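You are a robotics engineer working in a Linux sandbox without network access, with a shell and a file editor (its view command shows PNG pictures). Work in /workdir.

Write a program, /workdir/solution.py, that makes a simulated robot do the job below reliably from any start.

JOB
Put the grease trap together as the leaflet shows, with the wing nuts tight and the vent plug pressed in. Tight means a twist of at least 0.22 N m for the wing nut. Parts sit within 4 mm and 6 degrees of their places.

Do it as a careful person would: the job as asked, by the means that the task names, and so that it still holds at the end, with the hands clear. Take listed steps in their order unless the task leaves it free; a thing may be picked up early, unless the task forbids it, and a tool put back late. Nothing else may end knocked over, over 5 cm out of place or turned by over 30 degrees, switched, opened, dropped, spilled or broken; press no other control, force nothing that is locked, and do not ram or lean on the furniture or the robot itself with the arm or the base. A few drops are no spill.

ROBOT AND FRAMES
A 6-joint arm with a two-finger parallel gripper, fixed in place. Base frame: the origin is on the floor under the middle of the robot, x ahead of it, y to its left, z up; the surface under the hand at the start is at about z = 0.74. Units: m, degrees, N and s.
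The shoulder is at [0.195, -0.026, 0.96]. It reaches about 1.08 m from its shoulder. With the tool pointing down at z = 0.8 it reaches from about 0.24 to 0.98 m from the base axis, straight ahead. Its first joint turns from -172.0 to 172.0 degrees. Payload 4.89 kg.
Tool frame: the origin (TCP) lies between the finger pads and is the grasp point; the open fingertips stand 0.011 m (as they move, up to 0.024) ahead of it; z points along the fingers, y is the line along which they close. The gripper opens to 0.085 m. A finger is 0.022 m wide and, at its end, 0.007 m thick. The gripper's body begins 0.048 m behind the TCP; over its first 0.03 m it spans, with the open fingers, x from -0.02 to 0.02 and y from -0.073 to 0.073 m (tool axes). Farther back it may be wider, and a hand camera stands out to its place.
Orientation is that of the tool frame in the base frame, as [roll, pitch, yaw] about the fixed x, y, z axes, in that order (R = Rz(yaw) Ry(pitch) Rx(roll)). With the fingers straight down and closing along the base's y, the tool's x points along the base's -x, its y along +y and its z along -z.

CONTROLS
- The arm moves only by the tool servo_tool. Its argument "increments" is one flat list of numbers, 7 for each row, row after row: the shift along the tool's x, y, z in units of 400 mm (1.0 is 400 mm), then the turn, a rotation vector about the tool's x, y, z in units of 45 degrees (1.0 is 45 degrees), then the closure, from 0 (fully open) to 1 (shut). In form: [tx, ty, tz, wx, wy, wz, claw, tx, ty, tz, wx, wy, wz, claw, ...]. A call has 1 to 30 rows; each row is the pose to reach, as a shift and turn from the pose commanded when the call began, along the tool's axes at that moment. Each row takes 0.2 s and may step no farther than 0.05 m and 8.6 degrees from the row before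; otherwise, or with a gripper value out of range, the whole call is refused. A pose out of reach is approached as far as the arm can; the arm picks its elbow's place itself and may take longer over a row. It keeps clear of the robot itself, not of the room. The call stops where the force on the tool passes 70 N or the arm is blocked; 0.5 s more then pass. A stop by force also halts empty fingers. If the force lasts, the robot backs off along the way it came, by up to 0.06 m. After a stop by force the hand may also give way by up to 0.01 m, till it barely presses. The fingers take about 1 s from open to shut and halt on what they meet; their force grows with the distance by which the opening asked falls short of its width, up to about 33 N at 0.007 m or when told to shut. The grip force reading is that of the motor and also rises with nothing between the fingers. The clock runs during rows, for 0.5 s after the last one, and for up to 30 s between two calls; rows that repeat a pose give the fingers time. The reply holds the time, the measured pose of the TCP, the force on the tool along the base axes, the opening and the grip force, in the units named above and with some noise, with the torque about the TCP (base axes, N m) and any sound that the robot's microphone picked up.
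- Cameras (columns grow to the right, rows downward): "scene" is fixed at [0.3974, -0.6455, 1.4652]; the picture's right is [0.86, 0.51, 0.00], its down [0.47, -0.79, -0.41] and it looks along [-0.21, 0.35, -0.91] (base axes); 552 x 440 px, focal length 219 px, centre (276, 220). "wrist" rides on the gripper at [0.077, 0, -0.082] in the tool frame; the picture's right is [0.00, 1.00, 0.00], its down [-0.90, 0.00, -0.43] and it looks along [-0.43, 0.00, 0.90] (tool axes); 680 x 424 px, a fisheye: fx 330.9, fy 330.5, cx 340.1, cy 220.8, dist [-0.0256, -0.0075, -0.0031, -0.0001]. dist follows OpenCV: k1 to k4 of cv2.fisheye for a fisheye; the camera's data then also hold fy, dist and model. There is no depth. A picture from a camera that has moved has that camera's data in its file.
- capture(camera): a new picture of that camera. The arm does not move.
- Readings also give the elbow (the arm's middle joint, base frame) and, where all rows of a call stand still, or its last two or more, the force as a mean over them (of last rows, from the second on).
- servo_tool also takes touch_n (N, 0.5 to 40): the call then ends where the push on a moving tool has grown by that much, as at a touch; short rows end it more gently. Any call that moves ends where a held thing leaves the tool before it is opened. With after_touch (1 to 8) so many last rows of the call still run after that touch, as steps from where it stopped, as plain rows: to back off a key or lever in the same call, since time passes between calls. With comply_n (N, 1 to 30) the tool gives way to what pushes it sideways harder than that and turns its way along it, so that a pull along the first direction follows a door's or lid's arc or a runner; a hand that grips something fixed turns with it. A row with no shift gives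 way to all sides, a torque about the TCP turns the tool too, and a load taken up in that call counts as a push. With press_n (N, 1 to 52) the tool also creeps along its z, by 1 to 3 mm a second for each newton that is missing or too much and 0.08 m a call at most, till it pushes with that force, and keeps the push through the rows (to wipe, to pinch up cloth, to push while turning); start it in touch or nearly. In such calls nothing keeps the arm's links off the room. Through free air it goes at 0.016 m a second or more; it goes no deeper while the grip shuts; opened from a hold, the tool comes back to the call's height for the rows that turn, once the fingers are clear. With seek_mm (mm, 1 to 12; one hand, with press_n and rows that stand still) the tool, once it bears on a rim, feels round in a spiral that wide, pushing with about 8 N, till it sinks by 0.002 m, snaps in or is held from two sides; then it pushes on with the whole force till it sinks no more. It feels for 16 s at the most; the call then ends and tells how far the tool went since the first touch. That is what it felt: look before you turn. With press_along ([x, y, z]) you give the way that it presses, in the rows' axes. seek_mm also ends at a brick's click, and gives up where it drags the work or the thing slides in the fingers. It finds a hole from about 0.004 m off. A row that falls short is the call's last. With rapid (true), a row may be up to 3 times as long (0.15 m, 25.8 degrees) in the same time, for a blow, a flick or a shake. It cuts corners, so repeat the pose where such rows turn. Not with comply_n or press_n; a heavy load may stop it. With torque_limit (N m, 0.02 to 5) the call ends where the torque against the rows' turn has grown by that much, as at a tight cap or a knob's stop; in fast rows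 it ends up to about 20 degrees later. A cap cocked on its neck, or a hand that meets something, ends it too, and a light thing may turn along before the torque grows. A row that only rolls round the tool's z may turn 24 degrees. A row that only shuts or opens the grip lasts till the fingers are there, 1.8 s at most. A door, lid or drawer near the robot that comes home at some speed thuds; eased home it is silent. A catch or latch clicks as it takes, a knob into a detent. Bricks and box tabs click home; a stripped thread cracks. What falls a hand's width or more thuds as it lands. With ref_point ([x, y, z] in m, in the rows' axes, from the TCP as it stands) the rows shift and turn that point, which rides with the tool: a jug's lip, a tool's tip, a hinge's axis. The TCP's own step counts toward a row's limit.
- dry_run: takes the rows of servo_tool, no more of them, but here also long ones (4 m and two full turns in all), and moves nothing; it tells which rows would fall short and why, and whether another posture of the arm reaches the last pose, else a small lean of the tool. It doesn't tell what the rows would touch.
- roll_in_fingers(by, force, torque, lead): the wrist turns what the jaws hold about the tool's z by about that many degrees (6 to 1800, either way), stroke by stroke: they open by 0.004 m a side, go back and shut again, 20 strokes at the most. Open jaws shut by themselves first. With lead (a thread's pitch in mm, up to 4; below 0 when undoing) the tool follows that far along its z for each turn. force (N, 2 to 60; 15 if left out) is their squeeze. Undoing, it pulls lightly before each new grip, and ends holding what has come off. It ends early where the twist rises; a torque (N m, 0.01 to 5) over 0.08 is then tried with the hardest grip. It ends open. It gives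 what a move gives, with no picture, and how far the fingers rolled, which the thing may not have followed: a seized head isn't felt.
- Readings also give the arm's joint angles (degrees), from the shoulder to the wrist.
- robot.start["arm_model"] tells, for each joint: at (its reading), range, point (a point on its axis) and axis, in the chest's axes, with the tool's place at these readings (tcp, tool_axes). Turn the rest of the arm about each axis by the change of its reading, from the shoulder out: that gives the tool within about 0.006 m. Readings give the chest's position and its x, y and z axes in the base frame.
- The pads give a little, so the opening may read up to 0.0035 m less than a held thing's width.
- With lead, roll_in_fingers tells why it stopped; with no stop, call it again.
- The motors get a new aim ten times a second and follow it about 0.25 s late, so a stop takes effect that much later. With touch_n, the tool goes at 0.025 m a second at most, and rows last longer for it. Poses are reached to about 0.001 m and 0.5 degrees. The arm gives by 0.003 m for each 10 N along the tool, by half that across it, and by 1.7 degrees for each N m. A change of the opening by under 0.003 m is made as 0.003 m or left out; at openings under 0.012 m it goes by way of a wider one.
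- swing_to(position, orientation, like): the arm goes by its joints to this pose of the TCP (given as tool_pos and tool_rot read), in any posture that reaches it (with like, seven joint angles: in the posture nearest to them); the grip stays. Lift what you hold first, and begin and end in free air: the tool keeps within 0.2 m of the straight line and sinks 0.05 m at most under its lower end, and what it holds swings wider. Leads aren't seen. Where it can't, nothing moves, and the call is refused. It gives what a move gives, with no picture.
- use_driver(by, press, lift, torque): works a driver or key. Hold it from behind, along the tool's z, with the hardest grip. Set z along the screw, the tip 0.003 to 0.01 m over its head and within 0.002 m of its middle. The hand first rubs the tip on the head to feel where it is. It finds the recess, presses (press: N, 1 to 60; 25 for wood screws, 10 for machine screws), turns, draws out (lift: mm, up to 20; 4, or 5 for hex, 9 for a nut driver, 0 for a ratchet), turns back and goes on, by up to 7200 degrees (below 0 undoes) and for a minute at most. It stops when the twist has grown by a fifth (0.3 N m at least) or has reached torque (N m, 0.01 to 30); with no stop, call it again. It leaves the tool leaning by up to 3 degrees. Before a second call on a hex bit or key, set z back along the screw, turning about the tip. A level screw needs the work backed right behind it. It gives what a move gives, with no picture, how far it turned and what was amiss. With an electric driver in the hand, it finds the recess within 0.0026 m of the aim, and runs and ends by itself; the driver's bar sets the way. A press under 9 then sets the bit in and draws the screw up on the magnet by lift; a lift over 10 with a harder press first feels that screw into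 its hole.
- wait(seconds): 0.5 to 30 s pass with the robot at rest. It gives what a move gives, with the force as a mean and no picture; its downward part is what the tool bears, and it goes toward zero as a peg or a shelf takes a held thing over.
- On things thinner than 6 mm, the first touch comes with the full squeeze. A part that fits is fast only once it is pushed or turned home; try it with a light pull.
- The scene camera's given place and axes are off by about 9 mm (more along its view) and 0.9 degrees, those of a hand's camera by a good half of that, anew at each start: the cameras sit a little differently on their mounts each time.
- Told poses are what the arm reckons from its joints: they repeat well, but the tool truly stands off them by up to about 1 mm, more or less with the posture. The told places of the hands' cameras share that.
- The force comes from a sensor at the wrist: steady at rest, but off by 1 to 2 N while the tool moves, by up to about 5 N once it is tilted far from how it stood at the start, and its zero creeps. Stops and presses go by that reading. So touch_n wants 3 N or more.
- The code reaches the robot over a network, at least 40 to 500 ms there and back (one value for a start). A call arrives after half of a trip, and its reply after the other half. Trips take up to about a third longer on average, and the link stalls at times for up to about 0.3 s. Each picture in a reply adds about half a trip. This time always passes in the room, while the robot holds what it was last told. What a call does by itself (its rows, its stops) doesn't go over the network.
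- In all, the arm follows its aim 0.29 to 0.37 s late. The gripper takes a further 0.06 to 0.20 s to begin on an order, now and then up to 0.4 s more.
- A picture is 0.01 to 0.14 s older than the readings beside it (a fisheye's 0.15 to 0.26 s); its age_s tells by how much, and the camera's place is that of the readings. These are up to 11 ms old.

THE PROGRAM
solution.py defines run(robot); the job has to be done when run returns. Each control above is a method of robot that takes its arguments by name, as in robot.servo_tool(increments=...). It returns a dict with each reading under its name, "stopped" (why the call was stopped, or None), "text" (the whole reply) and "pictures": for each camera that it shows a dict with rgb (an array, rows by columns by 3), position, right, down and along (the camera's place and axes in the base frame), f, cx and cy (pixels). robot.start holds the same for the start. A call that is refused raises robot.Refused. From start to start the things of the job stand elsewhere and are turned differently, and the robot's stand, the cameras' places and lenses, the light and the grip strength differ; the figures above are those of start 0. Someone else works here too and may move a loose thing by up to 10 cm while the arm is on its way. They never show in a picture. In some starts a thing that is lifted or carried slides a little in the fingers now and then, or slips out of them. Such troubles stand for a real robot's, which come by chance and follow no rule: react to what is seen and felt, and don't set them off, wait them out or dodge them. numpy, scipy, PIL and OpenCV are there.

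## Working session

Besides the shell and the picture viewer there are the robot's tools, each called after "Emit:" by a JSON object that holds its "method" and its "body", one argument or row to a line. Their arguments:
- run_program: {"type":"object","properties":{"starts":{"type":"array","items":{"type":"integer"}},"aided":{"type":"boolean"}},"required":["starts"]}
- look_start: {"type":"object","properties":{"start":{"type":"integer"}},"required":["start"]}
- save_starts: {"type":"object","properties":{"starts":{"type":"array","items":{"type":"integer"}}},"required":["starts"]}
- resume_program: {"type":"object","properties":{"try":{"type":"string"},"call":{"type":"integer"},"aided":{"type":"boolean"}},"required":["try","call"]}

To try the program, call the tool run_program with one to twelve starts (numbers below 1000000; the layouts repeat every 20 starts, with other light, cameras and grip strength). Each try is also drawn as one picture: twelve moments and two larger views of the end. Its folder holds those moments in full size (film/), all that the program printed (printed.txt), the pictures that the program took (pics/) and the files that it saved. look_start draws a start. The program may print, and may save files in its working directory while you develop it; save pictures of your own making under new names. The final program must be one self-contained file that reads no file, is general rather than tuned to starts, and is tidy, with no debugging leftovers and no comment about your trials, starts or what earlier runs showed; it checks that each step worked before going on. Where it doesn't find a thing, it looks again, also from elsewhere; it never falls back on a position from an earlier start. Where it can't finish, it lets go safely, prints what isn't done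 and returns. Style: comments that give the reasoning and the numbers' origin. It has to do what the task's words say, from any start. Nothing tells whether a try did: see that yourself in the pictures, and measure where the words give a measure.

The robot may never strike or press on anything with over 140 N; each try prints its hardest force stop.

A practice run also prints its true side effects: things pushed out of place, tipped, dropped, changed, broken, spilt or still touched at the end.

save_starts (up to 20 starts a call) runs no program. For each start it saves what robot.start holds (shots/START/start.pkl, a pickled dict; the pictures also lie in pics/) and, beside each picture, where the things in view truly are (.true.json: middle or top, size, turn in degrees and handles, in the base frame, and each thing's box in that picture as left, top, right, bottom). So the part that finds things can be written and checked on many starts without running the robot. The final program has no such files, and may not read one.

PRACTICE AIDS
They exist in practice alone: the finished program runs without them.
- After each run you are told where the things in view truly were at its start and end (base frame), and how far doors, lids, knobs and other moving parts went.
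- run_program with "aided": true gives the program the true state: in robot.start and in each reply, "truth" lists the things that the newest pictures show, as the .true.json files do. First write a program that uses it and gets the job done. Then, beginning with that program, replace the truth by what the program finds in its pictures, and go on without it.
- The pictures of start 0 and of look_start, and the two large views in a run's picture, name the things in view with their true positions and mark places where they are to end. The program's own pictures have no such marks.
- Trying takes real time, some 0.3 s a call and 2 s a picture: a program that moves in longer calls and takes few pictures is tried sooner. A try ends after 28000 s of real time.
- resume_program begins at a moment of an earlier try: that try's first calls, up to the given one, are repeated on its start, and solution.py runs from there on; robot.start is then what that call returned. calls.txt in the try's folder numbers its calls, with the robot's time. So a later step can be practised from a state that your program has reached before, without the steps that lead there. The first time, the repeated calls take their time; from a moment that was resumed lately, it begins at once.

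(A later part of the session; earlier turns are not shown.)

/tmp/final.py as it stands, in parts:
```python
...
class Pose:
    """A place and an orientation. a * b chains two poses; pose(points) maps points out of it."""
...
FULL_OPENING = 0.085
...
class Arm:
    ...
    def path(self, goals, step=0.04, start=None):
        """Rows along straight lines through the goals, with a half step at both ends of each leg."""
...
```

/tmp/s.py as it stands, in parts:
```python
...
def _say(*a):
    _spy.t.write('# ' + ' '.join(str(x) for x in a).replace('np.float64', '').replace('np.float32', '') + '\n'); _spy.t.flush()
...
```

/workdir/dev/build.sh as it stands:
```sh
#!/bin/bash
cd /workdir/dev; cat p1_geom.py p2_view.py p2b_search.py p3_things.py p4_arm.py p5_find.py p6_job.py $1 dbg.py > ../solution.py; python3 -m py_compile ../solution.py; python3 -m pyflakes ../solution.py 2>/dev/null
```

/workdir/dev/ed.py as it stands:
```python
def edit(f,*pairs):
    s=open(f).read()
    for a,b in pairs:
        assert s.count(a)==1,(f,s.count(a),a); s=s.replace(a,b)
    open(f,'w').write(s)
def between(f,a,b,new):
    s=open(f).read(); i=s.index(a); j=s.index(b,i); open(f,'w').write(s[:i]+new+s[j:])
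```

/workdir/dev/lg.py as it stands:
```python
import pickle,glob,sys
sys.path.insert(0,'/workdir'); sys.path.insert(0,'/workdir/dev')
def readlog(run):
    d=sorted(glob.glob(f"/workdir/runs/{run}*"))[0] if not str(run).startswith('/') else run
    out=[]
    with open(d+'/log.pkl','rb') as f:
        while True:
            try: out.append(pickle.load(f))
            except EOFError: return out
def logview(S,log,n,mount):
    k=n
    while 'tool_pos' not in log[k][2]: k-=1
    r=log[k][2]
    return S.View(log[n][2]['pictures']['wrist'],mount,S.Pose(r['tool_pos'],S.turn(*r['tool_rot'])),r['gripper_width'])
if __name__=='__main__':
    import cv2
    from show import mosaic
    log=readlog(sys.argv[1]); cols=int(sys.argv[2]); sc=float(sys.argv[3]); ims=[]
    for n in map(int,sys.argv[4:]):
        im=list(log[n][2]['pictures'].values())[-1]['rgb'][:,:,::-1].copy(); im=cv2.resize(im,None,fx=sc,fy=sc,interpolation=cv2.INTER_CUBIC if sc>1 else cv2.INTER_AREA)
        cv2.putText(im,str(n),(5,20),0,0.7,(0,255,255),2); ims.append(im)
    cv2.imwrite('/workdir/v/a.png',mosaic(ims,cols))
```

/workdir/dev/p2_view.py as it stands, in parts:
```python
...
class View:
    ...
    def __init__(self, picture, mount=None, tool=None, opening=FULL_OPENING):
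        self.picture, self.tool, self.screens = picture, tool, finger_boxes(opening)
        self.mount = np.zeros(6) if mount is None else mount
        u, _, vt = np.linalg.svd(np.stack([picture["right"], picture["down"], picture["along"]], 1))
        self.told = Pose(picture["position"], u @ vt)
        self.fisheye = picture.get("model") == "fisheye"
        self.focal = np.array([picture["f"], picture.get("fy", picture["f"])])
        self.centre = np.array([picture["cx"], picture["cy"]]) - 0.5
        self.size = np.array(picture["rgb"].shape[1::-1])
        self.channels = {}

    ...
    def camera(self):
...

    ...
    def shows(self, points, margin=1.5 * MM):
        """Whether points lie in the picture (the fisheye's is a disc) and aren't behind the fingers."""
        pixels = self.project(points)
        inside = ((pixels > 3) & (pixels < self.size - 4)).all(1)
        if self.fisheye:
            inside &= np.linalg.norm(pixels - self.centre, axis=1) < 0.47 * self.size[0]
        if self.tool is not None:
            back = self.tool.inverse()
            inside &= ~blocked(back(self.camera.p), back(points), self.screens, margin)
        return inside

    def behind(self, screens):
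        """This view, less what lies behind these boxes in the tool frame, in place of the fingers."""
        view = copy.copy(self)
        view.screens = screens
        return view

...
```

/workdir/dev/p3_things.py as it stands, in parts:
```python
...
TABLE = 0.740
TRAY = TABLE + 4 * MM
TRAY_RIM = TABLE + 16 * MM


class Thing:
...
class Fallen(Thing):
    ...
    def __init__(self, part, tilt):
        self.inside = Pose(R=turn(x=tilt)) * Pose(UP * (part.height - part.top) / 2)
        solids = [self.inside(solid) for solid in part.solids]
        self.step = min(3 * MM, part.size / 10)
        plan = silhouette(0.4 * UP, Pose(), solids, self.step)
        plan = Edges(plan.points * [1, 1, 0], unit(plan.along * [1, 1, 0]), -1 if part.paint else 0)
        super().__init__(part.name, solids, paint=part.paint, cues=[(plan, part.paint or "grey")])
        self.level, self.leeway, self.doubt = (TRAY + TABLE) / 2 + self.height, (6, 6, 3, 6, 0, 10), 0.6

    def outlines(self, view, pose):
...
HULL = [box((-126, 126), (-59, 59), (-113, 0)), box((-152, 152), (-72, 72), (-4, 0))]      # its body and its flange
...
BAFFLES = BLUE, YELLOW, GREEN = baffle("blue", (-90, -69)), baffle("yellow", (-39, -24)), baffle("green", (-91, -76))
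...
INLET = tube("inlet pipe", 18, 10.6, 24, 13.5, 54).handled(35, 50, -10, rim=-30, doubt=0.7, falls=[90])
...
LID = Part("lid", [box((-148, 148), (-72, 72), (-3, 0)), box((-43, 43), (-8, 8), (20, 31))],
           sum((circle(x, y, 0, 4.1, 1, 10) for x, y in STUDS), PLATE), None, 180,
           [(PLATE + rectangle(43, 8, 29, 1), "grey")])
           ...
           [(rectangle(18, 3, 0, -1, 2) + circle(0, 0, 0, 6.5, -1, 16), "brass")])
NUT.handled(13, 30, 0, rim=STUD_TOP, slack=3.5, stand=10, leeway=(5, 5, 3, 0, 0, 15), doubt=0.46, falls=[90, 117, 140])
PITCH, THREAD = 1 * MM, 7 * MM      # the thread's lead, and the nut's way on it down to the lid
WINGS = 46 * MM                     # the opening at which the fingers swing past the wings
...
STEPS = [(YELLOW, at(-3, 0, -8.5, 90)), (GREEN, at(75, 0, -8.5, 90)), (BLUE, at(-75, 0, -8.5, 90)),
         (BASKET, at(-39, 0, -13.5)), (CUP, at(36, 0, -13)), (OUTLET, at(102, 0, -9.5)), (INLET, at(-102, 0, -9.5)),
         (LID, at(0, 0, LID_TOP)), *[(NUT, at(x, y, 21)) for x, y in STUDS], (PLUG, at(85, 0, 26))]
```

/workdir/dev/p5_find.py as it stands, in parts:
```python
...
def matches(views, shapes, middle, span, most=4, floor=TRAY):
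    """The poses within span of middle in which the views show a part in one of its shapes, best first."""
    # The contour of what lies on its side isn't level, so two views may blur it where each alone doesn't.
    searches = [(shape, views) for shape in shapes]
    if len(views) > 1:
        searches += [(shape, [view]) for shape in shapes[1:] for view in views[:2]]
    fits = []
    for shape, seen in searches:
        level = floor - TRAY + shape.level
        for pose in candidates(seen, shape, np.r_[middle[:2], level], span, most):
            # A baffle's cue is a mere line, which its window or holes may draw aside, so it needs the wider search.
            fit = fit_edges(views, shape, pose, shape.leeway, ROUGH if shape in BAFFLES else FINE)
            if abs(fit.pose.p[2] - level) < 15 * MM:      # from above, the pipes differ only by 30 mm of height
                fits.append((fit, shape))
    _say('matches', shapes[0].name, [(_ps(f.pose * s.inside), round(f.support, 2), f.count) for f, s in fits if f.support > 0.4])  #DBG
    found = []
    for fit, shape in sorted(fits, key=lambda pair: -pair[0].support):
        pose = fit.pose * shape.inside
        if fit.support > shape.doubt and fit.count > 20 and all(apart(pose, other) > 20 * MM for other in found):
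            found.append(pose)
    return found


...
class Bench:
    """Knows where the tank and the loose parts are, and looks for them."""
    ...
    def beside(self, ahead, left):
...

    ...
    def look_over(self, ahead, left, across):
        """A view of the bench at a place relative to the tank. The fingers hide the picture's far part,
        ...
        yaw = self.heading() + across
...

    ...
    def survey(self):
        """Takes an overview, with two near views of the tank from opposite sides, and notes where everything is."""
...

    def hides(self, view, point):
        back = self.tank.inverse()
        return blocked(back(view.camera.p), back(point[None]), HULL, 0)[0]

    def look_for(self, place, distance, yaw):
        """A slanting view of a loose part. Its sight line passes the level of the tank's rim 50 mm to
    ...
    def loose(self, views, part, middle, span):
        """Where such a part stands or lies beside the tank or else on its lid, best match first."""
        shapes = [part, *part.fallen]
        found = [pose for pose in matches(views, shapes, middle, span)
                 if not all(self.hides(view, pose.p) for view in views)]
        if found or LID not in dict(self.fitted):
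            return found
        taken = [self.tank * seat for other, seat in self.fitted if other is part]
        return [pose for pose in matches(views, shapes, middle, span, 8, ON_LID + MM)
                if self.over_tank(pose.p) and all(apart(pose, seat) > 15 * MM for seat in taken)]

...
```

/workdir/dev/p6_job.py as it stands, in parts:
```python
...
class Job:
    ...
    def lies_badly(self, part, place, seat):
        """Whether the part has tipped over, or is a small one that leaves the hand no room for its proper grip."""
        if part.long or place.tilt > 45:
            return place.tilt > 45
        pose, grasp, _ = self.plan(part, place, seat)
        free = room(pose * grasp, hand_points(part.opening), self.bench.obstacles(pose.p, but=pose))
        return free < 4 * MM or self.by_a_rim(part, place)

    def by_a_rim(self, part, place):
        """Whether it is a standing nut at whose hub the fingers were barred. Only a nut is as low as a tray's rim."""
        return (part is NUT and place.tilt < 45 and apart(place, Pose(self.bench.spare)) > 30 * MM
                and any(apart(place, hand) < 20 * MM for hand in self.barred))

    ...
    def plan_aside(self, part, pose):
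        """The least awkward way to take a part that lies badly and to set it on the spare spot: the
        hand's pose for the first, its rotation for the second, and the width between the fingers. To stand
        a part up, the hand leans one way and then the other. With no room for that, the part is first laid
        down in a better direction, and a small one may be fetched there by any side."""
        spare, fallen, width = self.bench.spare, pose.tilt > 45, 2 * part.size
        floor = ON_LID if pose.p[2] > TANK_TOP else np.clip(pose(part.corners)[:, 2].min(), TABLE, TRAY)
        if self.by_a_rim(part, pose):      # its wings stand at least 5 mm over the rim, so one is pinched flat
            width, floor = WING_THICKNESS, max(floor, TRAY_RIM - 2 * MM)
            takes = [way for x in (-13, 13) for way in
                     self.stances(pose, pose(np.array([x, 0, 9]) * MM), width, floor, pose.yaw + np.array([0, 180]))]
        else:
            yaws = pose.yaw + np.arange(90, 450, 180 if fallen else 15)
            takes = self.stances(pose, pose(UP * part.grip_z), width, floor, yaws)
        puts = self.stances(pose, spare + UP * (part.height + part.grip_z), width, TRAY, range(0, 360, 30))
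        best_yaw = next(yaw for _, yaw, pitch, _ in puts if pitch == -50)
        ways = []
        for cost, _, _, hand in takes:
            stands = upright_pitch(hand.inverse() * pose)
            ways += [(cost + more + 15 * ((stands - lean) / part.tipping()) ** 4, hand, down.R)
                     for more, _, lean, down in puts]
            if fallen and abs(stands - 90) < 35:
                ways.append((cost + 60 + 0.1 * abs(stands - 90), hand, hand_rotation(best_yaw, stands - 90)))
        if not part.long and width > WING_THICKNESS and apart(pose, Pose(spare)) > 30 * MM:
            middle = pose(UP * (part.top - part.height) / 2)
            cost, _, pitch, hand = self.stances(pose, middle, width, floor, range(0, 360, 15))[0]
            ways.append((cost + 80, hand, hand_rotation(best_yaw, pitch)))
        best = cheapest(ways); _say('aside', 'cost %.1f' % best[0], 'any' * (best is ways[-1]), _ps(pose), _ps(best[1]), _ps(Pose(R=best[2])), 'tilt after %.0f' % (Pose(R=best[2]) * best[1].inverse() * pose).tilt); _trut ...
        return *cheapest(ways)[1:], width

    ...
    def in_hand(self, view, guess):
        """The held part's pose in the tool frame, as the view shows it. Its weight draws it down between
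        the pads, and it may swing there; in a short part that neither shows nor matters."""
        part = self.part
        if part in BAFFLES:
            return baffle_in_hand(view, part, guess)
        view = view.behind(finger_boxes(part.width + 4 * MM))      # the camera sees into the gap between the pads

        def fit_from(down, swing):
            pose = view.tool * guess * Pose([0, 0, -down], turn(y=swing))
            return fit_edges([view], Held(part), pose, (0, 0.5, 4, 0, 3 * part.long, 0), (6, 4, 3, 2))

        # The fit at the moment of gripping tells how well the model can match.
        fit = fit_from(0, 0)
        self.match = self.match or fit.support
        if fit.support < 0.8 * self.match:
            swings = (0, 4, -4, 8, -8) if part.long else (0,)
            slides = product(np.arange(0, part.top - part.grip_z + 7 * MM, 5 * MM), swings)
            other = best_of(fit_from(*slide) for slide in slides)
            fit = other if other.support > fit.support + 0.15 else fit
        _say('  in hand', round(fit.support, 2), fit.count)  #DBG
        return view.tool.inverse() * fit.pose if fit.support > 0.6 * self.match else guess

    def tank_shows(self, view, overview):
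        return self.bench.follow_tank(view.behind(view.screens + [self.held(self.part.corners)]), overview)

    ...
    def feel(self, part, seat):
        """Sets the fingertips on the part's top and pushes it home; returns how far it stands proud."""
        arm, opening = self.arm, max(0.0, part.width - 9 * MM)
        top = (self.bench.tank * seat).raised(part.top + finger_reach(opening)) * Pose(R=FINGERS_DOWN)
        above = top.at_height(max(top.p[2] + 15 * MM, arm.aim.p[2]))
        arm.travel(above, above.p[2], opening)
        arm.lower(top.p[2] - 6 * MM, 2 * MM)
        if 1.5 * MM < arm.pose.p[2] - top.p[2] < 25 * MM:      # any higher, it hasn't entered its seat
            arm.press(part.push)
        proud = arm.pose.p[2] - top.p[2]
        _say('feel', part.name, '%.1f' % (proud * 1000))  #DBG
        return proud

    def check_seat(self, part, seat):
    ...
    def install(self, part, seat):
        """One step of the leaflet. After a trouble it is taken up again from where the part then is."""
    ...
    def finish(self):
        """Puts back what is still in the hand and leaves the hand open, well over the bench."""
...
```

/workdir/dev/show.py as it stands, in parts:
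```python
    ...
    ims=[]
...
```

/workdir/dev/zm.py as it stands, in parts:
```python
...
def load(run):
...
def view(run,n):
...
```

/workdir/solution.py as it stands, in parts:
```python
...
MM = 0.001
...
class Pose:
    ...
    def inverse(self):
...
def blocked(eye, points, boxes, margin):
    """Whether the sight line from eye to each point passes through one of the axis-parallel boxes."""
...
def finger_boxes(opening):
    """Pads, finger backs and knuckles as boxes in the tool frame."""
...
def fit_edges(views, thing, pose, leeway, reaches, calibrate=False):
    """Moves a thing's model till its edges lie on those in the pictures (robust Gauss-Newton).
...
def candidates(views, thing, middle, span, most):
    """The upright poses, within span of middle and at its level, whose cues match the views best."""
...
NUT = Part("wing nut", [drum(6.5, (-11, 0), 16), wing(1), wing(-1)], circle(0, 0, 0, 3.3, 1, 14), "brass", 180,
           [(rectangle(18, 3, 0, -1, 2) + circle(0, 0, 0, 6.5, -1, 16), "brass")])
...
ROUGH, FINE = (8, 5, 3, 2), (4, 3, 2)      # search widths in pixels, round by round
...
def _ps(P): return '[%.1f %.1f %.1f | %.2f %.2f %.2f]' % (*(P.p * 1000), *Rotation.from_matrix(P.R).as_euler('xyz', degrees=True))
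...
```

```bash
cd /workdir/dev; cat > t50.py <<'E'
from zm import *
from solution import *
import time
S._say=lambda *a:0
def show(tag,fs): print(tag,[(S._ps(f.pose*s.inside),round(f.support,2),f.count) for f,s in sorted(fs,key=lambda p:-p[0].support)[:3]])
for run,ns,p in [('027_start140',(219,221),(155,-693)),('027_start140',(347,349),(535,-486)),('027_start140',(339,341),(535,-486)),('027_start140',(355,357),(535,-486)),('027_start124',(277,279),(542,-77)),('027_start124',(342,344),(542,-77)),('027_start124',(355,357),(530,-71)),('027_start140',(205,207),(352,-459))]:
    vs=[view(run,n) for n in ns]; print(run,ns)
    for lee,reach in [((6,6,3,6,0,10),FINE),((6,6,5,15,15,15),(4,3,3,2,2)),((6,6,6,25,25,25),(6,5,4,3,2,2))]:
        fs=[];t=time.time()
        for sh in NUT.fallen:
            for seen in [vs]+[[v] for v in vs]:
                for pose in candidates(seen,sh,np.r_[np.array(p)/1e3,sh.level],0.02,2):
                    fs.append((fit_edges(vs,sh,pose,lee,reach),sh))
        show('  %.1f'%(time.time()-t),fs)
E
python3 t50.py
```

```text
027_start140 (219, 221)
  0.6 [('[160.1 -691.4 747.7 | 89.25 -0.02 90.23]', np.float64(0.51), 121), ('[159.9 -691.4 747.9 | 88.34 -0.13 91.13]', np.float64(0.5), 119), ('[160.0 -691.2 747.4 | 108.33 -0.83 89.29]', np.float64(0.47), 118)]
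  0.8 [('[155.9 -693.3 753.9 | 83.31 -26.02 110.95]', np.float64(0.8), 113), ('[155.9 -693.4 753.9 | 84.55 -26.09 111.37]', np.float64(0.79), 114), ('[156.2 -693.5 753.5 | 93.57 -25.18 110.43]', np.float64(0.79), 113)]
  0.9 [('[155.9 -693.4 753.9 | 86.27 -26.24 111.54]', np.float64(0.8), 114), ('[155.9 -693.4 753.9 | 86.28 -26.25 111.55]', np.float64(0.8), 114), ('[155.8 -693.3 754.0 | 84.16 -26.17 111.01]', np.float64(0.8), 114)]
027_start140 (347, 349)
  0.5 [('[534.3 -488.9 750.5 | 85.03 0.09 -128.65]', np.float64(0.39), 119), ('[534.8 -486.8 752.1 | 78.00 -0.35 -127.01]', np.float64(0.35), 117), ('[535.8 -486.4 748.2 | 140.51 0.00 -131.04]', np.float64(0.35), 120)]
  0.8 [('[535.1 -487.3 754.2 | 47.86 3.81 -131.68]', np.float64(0.88), 113), ('[535.1 -487.3 754.2 | 47.89 3.79 -131.71]', np.float64(0.88), 113), ('[539.2 -489.7 745.3 | 48.63 -4.67 -133.64]', np.float64(0.5), 115)]
  1.0 [('[535.2 -487.2 754.3 | 46.59 3.70 -131.73]', np.float64(0.88), 114), ('[535.2 -487.2 754.3 | 46.56 3.69 -131.74]', np.float64(0.88), 114), ('[535.2 -487.2 754.3 | 46.61 3.70 -131.75]', np.float64(0.88), 114)]
027_start140 (339, 341)
  0.6 [('[535.0 -486.2 752.4 | 116.25 -0.00 -131.51]', np.float64(0.91), 115), ('[535.0 -486.2 752.4 | 116.34 -0.00 -131.56]', np.float64(0.91), 115), ('[535.0 -486.2 752.4 | 116.25 -0.00 -131.51]', np.float64(0.91), 115)]
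  0.8 [('[535.2 -486.5 754.3 | 115.30 3.27 -132.38]', np.float64(0.94), 115), ('[535.3 -486.6 754.9 | 119.20 2.43 -131.95]', np.float64(0.94), 115), ('[535.3 -486.6 754.9 | 119.20 2.43 -131.96]', np.float64(0.94), 115)]
  0.9 [('[535.3 -486.5 754.7 | 115.00 3.20 -132.37]', np.float64(0.94), 115), ('[535.3 -486.5 754.8 | 115.00 3.19 -132.37]', np.float64(0.94), 115), ('[535.3 -486.5 754.7 | 115.00 3.20 -132.37]', np.float64(0.94), 115)]
027_start140 (355, 357)
  0.6 [('[533.8 -489.9 749.7 | 88.13 0.01 -130.06]', np.float64(0.39), 119), ('[534.2 -489.0 749.4 | 86.35 -0.03 -124.67]', np.float64(0.37), 118), ('[535.9 -485.9 748.9 | 141.28 -0.02 -129.11]', np.float64(0.36), 121)]
  0.8 [('[535.0 -487.0 754.7 | 47.30 4.27 -131.96]', np.float64(0.82), 112), ('[535.0 -487.0 754.7 | 47.25 4.30 -131.92]', np.float64(0.81), 112), ('[532.5 -489.7 745.7 | 136.41 -49.61 -131.03]', np.float64(0.65), 114)]
  1.0 [('[535.0 -487.0 754.7 | 46.47 4.22 -131.95]', np.float64(0.82), 114), ('[535.0 -487.0 754.7 | 46.48 4.21 -131.96]', np.float64(0.82), 114), ('[535.0 -487.0 754.7 | 46.46 4.20 -131.98]', np.float64(0.82), 114)]
027_start124 (277, 279)
  0.6 [('[542.8 -76.1 750.5 | 110.99 0.01 14.51]', np.float64(0.56), 117), ('[541.7 -76.8 752.4 | 93.31 0.00 14.25]', np.float64(0.56), 119), ('[541.8 -76.8 752.4 | 93.73 -0.20 13.43]', np.float64(0.55), 118)]
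  0.8 [('[541.8 -77.3 752.2 | 97.32 -21.47 16.40]', np.float64(0.84), 122), ('[541.5 -77.2 752.3 | 100.54 -21.14 17.34]', np.float64(0.83), 121), ('[541.7 -77.3 752.2 | 95.18 -21.50 17.05]', np.float64(0.82), 123)]
  1.0 [('[541.7 -77.3 752.2 | 96.08 -22.06 17.17]', np.float64(0.84), 119), ('[541.7 -77.3 752.2 | 96.80 -21.90 17.14]', np.float64(0.84), 119), ('[541.6 -77.3 752.2 | 96.74 -21.98 17.23]', np.float64(0.84), 119)]
027_start124 (342, 344)
  0.6 [('[541.5 -77.6 752.8 | 86.75 0.12 11.50]', np.float64(0.65), 121), ('[541.5 -77.5 752.8 | 87.03 0.10 11.21]', np.float64(0.64), 121), ('[541.7 -77.3 752.8 | 87.65 -0.06 11.31]', np.float64(0.63), 121)]
  0.8 [('[542.3 -77.4 751.8 | 101.01 -18.59 14.93]', np.float64(0.86), 120), ('[542.2 -77.5 751.4 | 97.36 -20.99 16.44]', np.float64(0.83), 121), ('[542.2 -77.5 751.4 | 97.51 -21.01 16.40]', np.float64(0.83), 121)]
  1.0 [('[542.2 -77.7 751.3 | 87.10 -21.61 16.84]', np.float64(0.85), 123), ('[542.2 -77.7 751.4 | 85.51 -22.30 17.15]', np.float64(0.85), 121), ('[542.2 -77.7 751.4 | 86.87 -21.80 16.59]', np.float64(0.85), 123)]
027_start124 (355, 357)
  0.6 [('[530.1 -71.1 751.0 | 94.31 -0.12 17.45]', np.float64(0.8), 120), ('[530.0 -71.2 751.3 | 103.76 0.40 17.75]', np.float64(0.79), 117), ('[530.1 -71.2 751.1 | 103.21 0.36 17.33]', np.float64(0.78), 118)]
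  0.8 [('[529.9 -70.9 751.9 | 93.41 4.57 16.49]', np.float64(0.84), 120), ('[529.9 -70.9 751.9 | 91.80 4.82 16.45]', np.float64(0.83), 120), ('[529.9 -70.9 751.9 | 91.80 4.82 16.45]', np.float64(0.83), 120)]
  0.9 [('[529.9 -70.9 751.9 | 92.54 4.81 16.45]', np.float64(0.84), 120), ('[529.9 -70.9 751.9 | 92.43 4.79 16.40]', np.float64(0.84), 120), ('[529.9 -70.9 751.9 | 92.43 4.79 16.39]', np.float64(0.84), 120)]
027_start140 (205, 207)
  0.5 [('[352.3 -459.9 752.0 | 139.78 0.01 46.35]', np.float64(0.56), 114), ('[354.2 -461.1 746.6 | 132.73 -0.36 45.55]', np.float64(0.56), 113), ('[354.7 -461.3 745.6 | 132.52 0.75 44.65]', np.float64(0.55), 113)]
  0.7 [('[354.1 -461.3 746.1 | 134.20 -4.95 47.43]', np.float64(0.58), 111), ('[353.7 -460.8 747.4 | 135.91 -4.17 47.46]', np.float64(0.57), 114), ('[354.0 -461.2 746.4 | 133.64 -4.40 47.16]', np.float64(0.57), 111)]
  0.9 [('[353.9 -461.2 746.5 | 135.08 -6.07 48.10]', np.float64(0.6), 111), ('[354.0 -461.2 746.4 | 134.71 -5.87 47.85]', np.float64(0.6), 110), ('[353.9 -461.1 746.7 | 135.39 -5.18 47.72]', np.float64(0.6), 112)]
```

```bash
cd /workdir/dev; grep -n 'screens\|\.behind\|hides\|tilt > 45\|tilt < 45' p*.py; python3 - <<'E'
from ed import edit
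edit('p2_view.py',
('''        self.picture, self.tool, self.screens = picture, tool, finger_boxes(opening)
''','''        self.picture, self.tool = picture, tool
        self.screens = {"fingers": (tool, finger_boxes(opening))} if tool else {}
'''),
('''(the fisheye's is a disc) and aren't behind the fingers."""''','''(the fisheye's is a disc) and aren't behind a screen."""'''),
('''        if self.tool is not None:
            back = self.tool.inverse()
            inside &= ~blocked(back(self.camera.p), back(points), self.screens, margin)
''','''        for pose, boxes in self.screens.values():
            back = pose.inverse()
            inside &= ~blocked(back(self.camera.p), back(points), boxes, margin)
'''),
('''    def behind(self, screens):
        """This view, less what lies behind these boxes in the tool frame, in place of the fingers."""
        view = copy.copy(self)
        view.screens = screens
''','''    def behind(self, **screens):
        """This view, less what lies behind these screens. Each is a pose and some boxes in its frame."""
        view = copy.copy(self)
        view.screens = {**self.screens, **screens}
'''))
edit('p6_job.py',
('''        view = view.behind(finger_boxes(part.width + 4 * MM))      # the camera sees into the gap between the pads
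''','''        view = view.behind(fingers=(view.tool, finger_boxes(part.width + 4 * MM)))      # it sees in between the pads
'''),
('''view.behind(view.screens + [self.held(self.part.corners)])''','''view.behind(part=(view.tool, [self.held(self.part.corners)]))'''),
('''        if part.long or place.tilt > 45:
            return place.tilt > 45''','''        if part.long or place.tilt > TIPPED:
            return place.tilt > TIPPED'''),
('place.tilt < 45 and','place.tilt < TIPPED and'),
('pose.tilt > 45, 2','pose.tilt > TIPPED, 2'))
edit('p5_find.py',
('''    def hides(self, view, point):
        back = self.tank.inverse()
        return blocked(back(view.camera.p), back(point[None]), HULL, 0)[0]

''',''),
('''        shapes = [part, *part.fallen]
        found = [pose for pose in matches(views, shapes, middle, span)
                 if not all(self.hides(view, pose.p) for view in views)]
''','''        shapes, beside = [part, *part.fallen], [view.behind(tank=(self.tank, HULL)) for view in views]
        found = [pose for pose in matches(beside, shapes, middle, span)
                 if any(view.shows(pose.p[None], 0)[0] for view in beside)]
'''),
('''            if abs(fit.pose.p[2] - level) < 15 * MM:      # from above, the pipes differ only by 30 mm of height
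                fits.append((fit, shape))
''','''            # From above, the pipes differ only by 30 mm of height.
            if abs(fit.pose.p[2] - level) < 15 * MM and (shape is shapes[0] or (fit.pose * shape.inside).tilt > TIPPED):
                fits.append((fit, shape))
'''),
('''ROUGH if shape in BAFFLES else FINE)''','''ROUGH if shape in BAFFLES else FINE)'''))
edit('p3_things.py',
('''        self.level, self.leeway, self.doubt = (TRAY + TABLE) / 2 + self.height, (6, 6, 3, 6, 0, 10), 0.6
''','''        self.level, self.doubt = (TRAY + TABLE) / 2 + self.height, 0.6
        self.leeway = 6, 6, 5, 15, 15 * bool(part.period), 15      # it may be propped on a rim or a peg
'''),
('''TRAY_RIM = TABLE + 16 * MM
''','''TRAY_RIM = TABLE + 16 * MM
TIPPED = 20      # a part that leans by more than this doesn't stand on its foot
'''))
E
./build.sh; cat > t51.py <<'E'
from zm import *
from solution import *
import time
S._say=lambda *a:said.append(a)
class A: pass
for run,ns,part,p,span in [('027_start121',(175,177),INLET,(446,-700),0.13),('027_start121',(183,185),INLET,(0.03,-0.3),0.3),('027_start121',(195,197),INLET,(0.1,0),0.3),('027_start121',(203,205),INLET,(0.03,-0.3),0.3),('027_start121',(215,217),INLET,(0.1,0),0.3),
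   ('027_start140',(219,),NUT,(110,-726),0.13),('027_start140',(219,221),NUT,(110,-726),0.13),('027_start140',(347,349),NUT,(535,-486),0.13),('027_start140',(339,341),NUT,(535,-486),0.3),('027_start140',(355,357),NUT,(535,-486),0.13),('027_start124',(277,279),NUT,(542,-77),0.13),('027_start124',(342,344),NUT,(542,-77),0.13),('027_start140',(205,207),NUT,(352,-459),0.13),('027_start140',(223,225),NUT,(531,-481),0.13)]:
    b=Bench(None); b.tank=load(run)[2]; said=[]; t=time.time()
    mid=np.r_[p,0]/1e3 if abs(p[0])>1 else b.beside(*p)
    print(run,ns,[S._ps(x) for x in b.loose([view(run,n) for n in ns],part,mid,span)],'%.1fs'%(time.time()-t),sorted([x[1] for x in said[0][2]])[::-1][:5])
E
python3 t51.py | sed 's/np.float64//g'
```

```text
p2_view.py:17:        self.picture, self.tool, self.screens = picture, tool, finger_boxes(opening)
p2_view.py:52:            inside &= ~blocked(back(self.camera.p), back(points), self.screens, margin)
p2_view.py:55:    def behind(self, screens):
p2_view.py:58:        view.screens = screens
p5_find.py:59:    Their rows tell its slide and its swing. If a finger hides the far one, it is taken to hang straight.
p5_find.py:276:    def hides(self, view, point):
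p5_find.py:291:                 if not all(self.hides(view, pose.p) for view in views)]
p6_job.py:120:        if part.long or place.tilt > 45:
p6_job.py:121:            return place.tilt > 45
p6_job.py:128:        return (part is NUT and place.tilt < 45 and apart(place, Pose(self.bench.spare)) > 30 * MM
p6_job.py:149:        spare, fallen, width = self.bench.spare, pose.tilt > 45, 2 * part.size
p6_job.py:327:        view = view.behind(finger_boxes(part.width + 4 * MM))      # the camera sees into the gap between the pads
p6_job.py:345:        return self.bench.follow_tank(view.behind(view.screens + [self.held(self.part.corners)]), overview)
p6_job.py:358:            if part is LID:      # it hides what is under it, so the look is taken from beside the tank
p6_job.py:428:        """Checks the lid by sight. From now on it hides the gasket, and the tank is followed by it."""
027_start121 (175, 177) [] 0.3s [(0.45)]
027_start121 (183, 185) [] 0.8s [(0.54), (0.44), (0.44), (0.43), (0.43)]
027_start121 (195, 197) ['[408.9 -812.7 759.7 | 89.15 0.02 52.19]'] 0.8s [(0.93), (0.53), (0.49), (0.42)]
027_start121 (203, 205) [] 0.8s [(0.56), (0.56), (0.5), (0.46), (0.45)]
027_start121 (215, 217) [] 0.8s [(0.58), (0.53), (0.52), (0.5), (0.47)]
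027_start140 (219,) ['[157.4 -696.1 747.4 | 94.97 -25.45 110.45]'] 0.4s [(0.73), (0.7), (0.69), (0.42), (0.41)]
027_start140 (219, 221) ['[156.1 -693.5 753.7 | 90.71 -25.64 111.11]'] 1.5s [(0.81), (0.79), (0.76), (0.76), (0.68)]
027_start140 (347, 349) ['[535.1 -487.2 754.3 | 47.48 3.56 -131.61]'] 1.5s [(0.88), (0.87), (0.51)]
027_start140 (339, 341) ['[535.3 -486.5 754.8 | 119.34 2.31 -131.81]'] 3.6s [(0.96), (0.95), (0.95), (0.94), (0.94)]
027_start140 (355, 357) ['[535.0 -486.9 754.4 | 52.10 4.01 -129.94]'] 1.6s [(0.66), (0.6), (0.51), (0.4)]
027_start124 (277, 279) ['[541.7 -77.3 752.1 | 95.56 -21.74 17.08]', '[594.0 -8.8 749.0 | 101.23 -17.37 125.49]'] 1.7s [(0.86), (0.84), (0.84), (0.83), (0.76)]
027_start124 (342, 344) ['[542.2 -77.4 751.6 | 98.27 -19.69 15.74]'] 1.6s [(0.84), (0.83), (0.83), (0.82), (0.81)]
027_start140 (205, 207) ['[352.3 -459.1 752.5 | 0.00 0.00 45.26]'] 1.7s [(0.73), (0.58), (0.56), (0.55), (0.54)]
027_start140 (223, 225) ['[487.6 -440.1 755.7 | 0.00 0.00 46.41]', '[575.1 -521.9 756.1 | 0.00 0.00 46.82]', '[531.5 -481.0 755.8 | 0.00 0.00 45.13]'] 1.7s [(0.85), (0.85), (0.68), (0.57), (0.56)]
```

```bash
cd /workdir/dev; cat x7.py; echo ------; cat x6.py | head -50
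```

```text
# practice only: lets go of each baffle once on its way, and lets the program recover
def run(robot):
    rng = np.random.default_rng(int(abs(robot.start['pictures']['wrist']['rgb'].sum()) % 100000))
    job = Job(robot); arm, bench = job.arm, job.bench
    send, carry = arm.send, job.carry
    bench.survey()
    for part, seat in STEPS[:2]:
        u = rng.uniform(0.2, 1.1)
        def spy(poses, claws=None, **options):
            arm.send = send
            k = min(int(u * (len(poses) - 3)), len(poses) - 4); o = 1 - (part.width + 6 * MM) / FULL_OPENING
            ps = poses[:k + 4]
            send(ps + ps[-1:] * 2, [1] * k + [o] * 6); send(ps[-1:] * 2, [1, 1])
            _say('DROP', part.name, '%.2f' % u, _ps(bench.tank.inverse() * poses[k] * job.held))
            return 'the held thing left the tool'
        def armed(*a):
            job.carry = carry; arm.send = spy; carry(*a)
        job.carry = armed
        try:
            job.install(part, seat); _say('DONE', part.name)
        except Trouble as e:
            _say('FAILED', part.name, e)
            if job.part: break
    job.finish(); bench.look_over(0.03, -0.15, 0)
    _say('END', [(t['name'], t['foot_top_z'], t['tilt']) for t in _spy.truth or [] if 'baffle' in t['name'] or t['tilt'] > 2])
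------

# practice only: lets go of baffles and the basket on their way, to see how they come to rest
def run(robot):
    rng = np.random.default_rng(int(abs(robot.start['pictures']['wrist']['rgb'].sum()) % 100000))
    job = Job(robot); arm, bench = job.arm, job.bench
    send = arm.send
    class Dropped(Exception): pass
    bench.survey()
    for part, seat in STEPS[:4]:
        try:
            pose, grasp, turned = job.approach(part, seat); job.take(part, pose, grasp)
        except Trouble as e:
            _say('TROUBLE!!', part.name, e); job.recover(seat); continue
        u = rng.uniform(0.25, 1.1)
        def spy(poses, claws=None, **options):
            k = min(int(u * (len(poses) - 3)), len(poses) - 4); o = 1 - (part.width + 6 * MM) / FULL_OPENING
            ps = poses[:k + 4]
            send(ps + ps[-1:] * 2, [1] * k + [o] * 6)
            _say('DROP', part.name, '%.2f' % u, _ps(bench.tank.inverse() * poses[k] * job.held)); raise Dropped
        arm.send = spy
        try: job.carry(bench.tank * turned)
        except (Dropped, Trouble): pass
        arm.send = send; job.part = None
        try:
            bench.look_over(0.03, -0.15, 0)
            t = [t for t in _spy.truth if t['name'] == part.name]
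            if not t: _say('GONE', part.name); continue
            t = t[0]; c = np.array(t['centre']); _say('FELL', t, _ps(bench.tank.inverse() * Pose(c)))
            for a in (0, 90, -90, 180) if t['tilt'] > 3 else ():
                arm.travel(viewpoint(c, 0.3, bench.heading() + a, -3), 1.0, FULL_OPENING); arm.look()
        except Trouble as e:
            _say('TROUBLE!!', e); break
    job.finish()
```

```bash
cd /workdir/dev; python3 - <<'E'
from ed import edit
edit('p6_job.py',
('''        _say('feel', part.name, '%.1f' % (proud * 1000))  #DBG
''','''        _say('feel', part.name, '%.1f' % (proud * 1000))  #DBG
        arm.send(arm.path([above]))      # not run(): the robot may take the end of the push for a lost hold
'''))
edit('p3_things.py',('doubt=0.46, falls=[90, 117, 140])','doubt=0.46,\n            falls=[50, 90, 117, 140])'))
E
cat > x8.py <<'E'

# practice only: lets go of each small part once on its way, and lets the program recover
def run(robot):
    rng = np.random.default_rng(int(abs(robot.start['pictures']['wrist']['rgb'].sum()) % 100000))
    job = Job(robot); arm, bench = job.arm, job.bench
    send, carry = arm.send, job.carry
    job.start_nut = job.screw_down = lambda seat: None
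    job.tighten = lambda: None
    bench.survey()
    for part, seat in STEPS:
        u = rng.uniform(0.2, 0.4) if rng.random() < 0.5 else rng.uniform(0.4, 1.1)
        def spy(poses, claws=None, **options):
            arm.send = send
            k = min(int(u * (len(poses) - 3)), len(poses) - 4); o = 1 - min(FULL_OPENING, part.width + 6 * MM) / FULL_OPENING
            ps = poses[:k + 4]
            send(ps + ps[-1:] * 2, [1] * k + [o] * 6); send(ps[-1:] * 2, [1, 1])
            _say('DROP', part.name, '%.2f' % u, _ps(bench.tank.inverse() * poses[k] * job.held))
            return 'the held thing left the tool'
        def armed(*a):
            job.carry = carry; arm.send = spy; carry(*a)
        if part not in BAFFLES and part is not LID: job.carry = armed
        try:
            job.install(part, seat); _say('DONE', part.name)
        except Trouble as e:
            if job.part: _say('FAILED held', part.name, e); break
            seen = {}
            for a in (0.03, 0.2, 0), (0.03, -0.2, 0), (0.03, 0, 90):
                bench.look_over(*a)
                for t in _spy.truth or []:
                    if part.name in t['name']: seen[tuple(t['centre'])] = (_ps(bench.tank.inverse() * Pose(t['centre']))[:22], t['centre'], t['tilt'])
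            _say('FAILED', part.name, e, list(seen.values()))
            if part is LID or part in BAFFLES: break
    job.finish()
E
./build.sh x8.py
```

```text
(no output)
```

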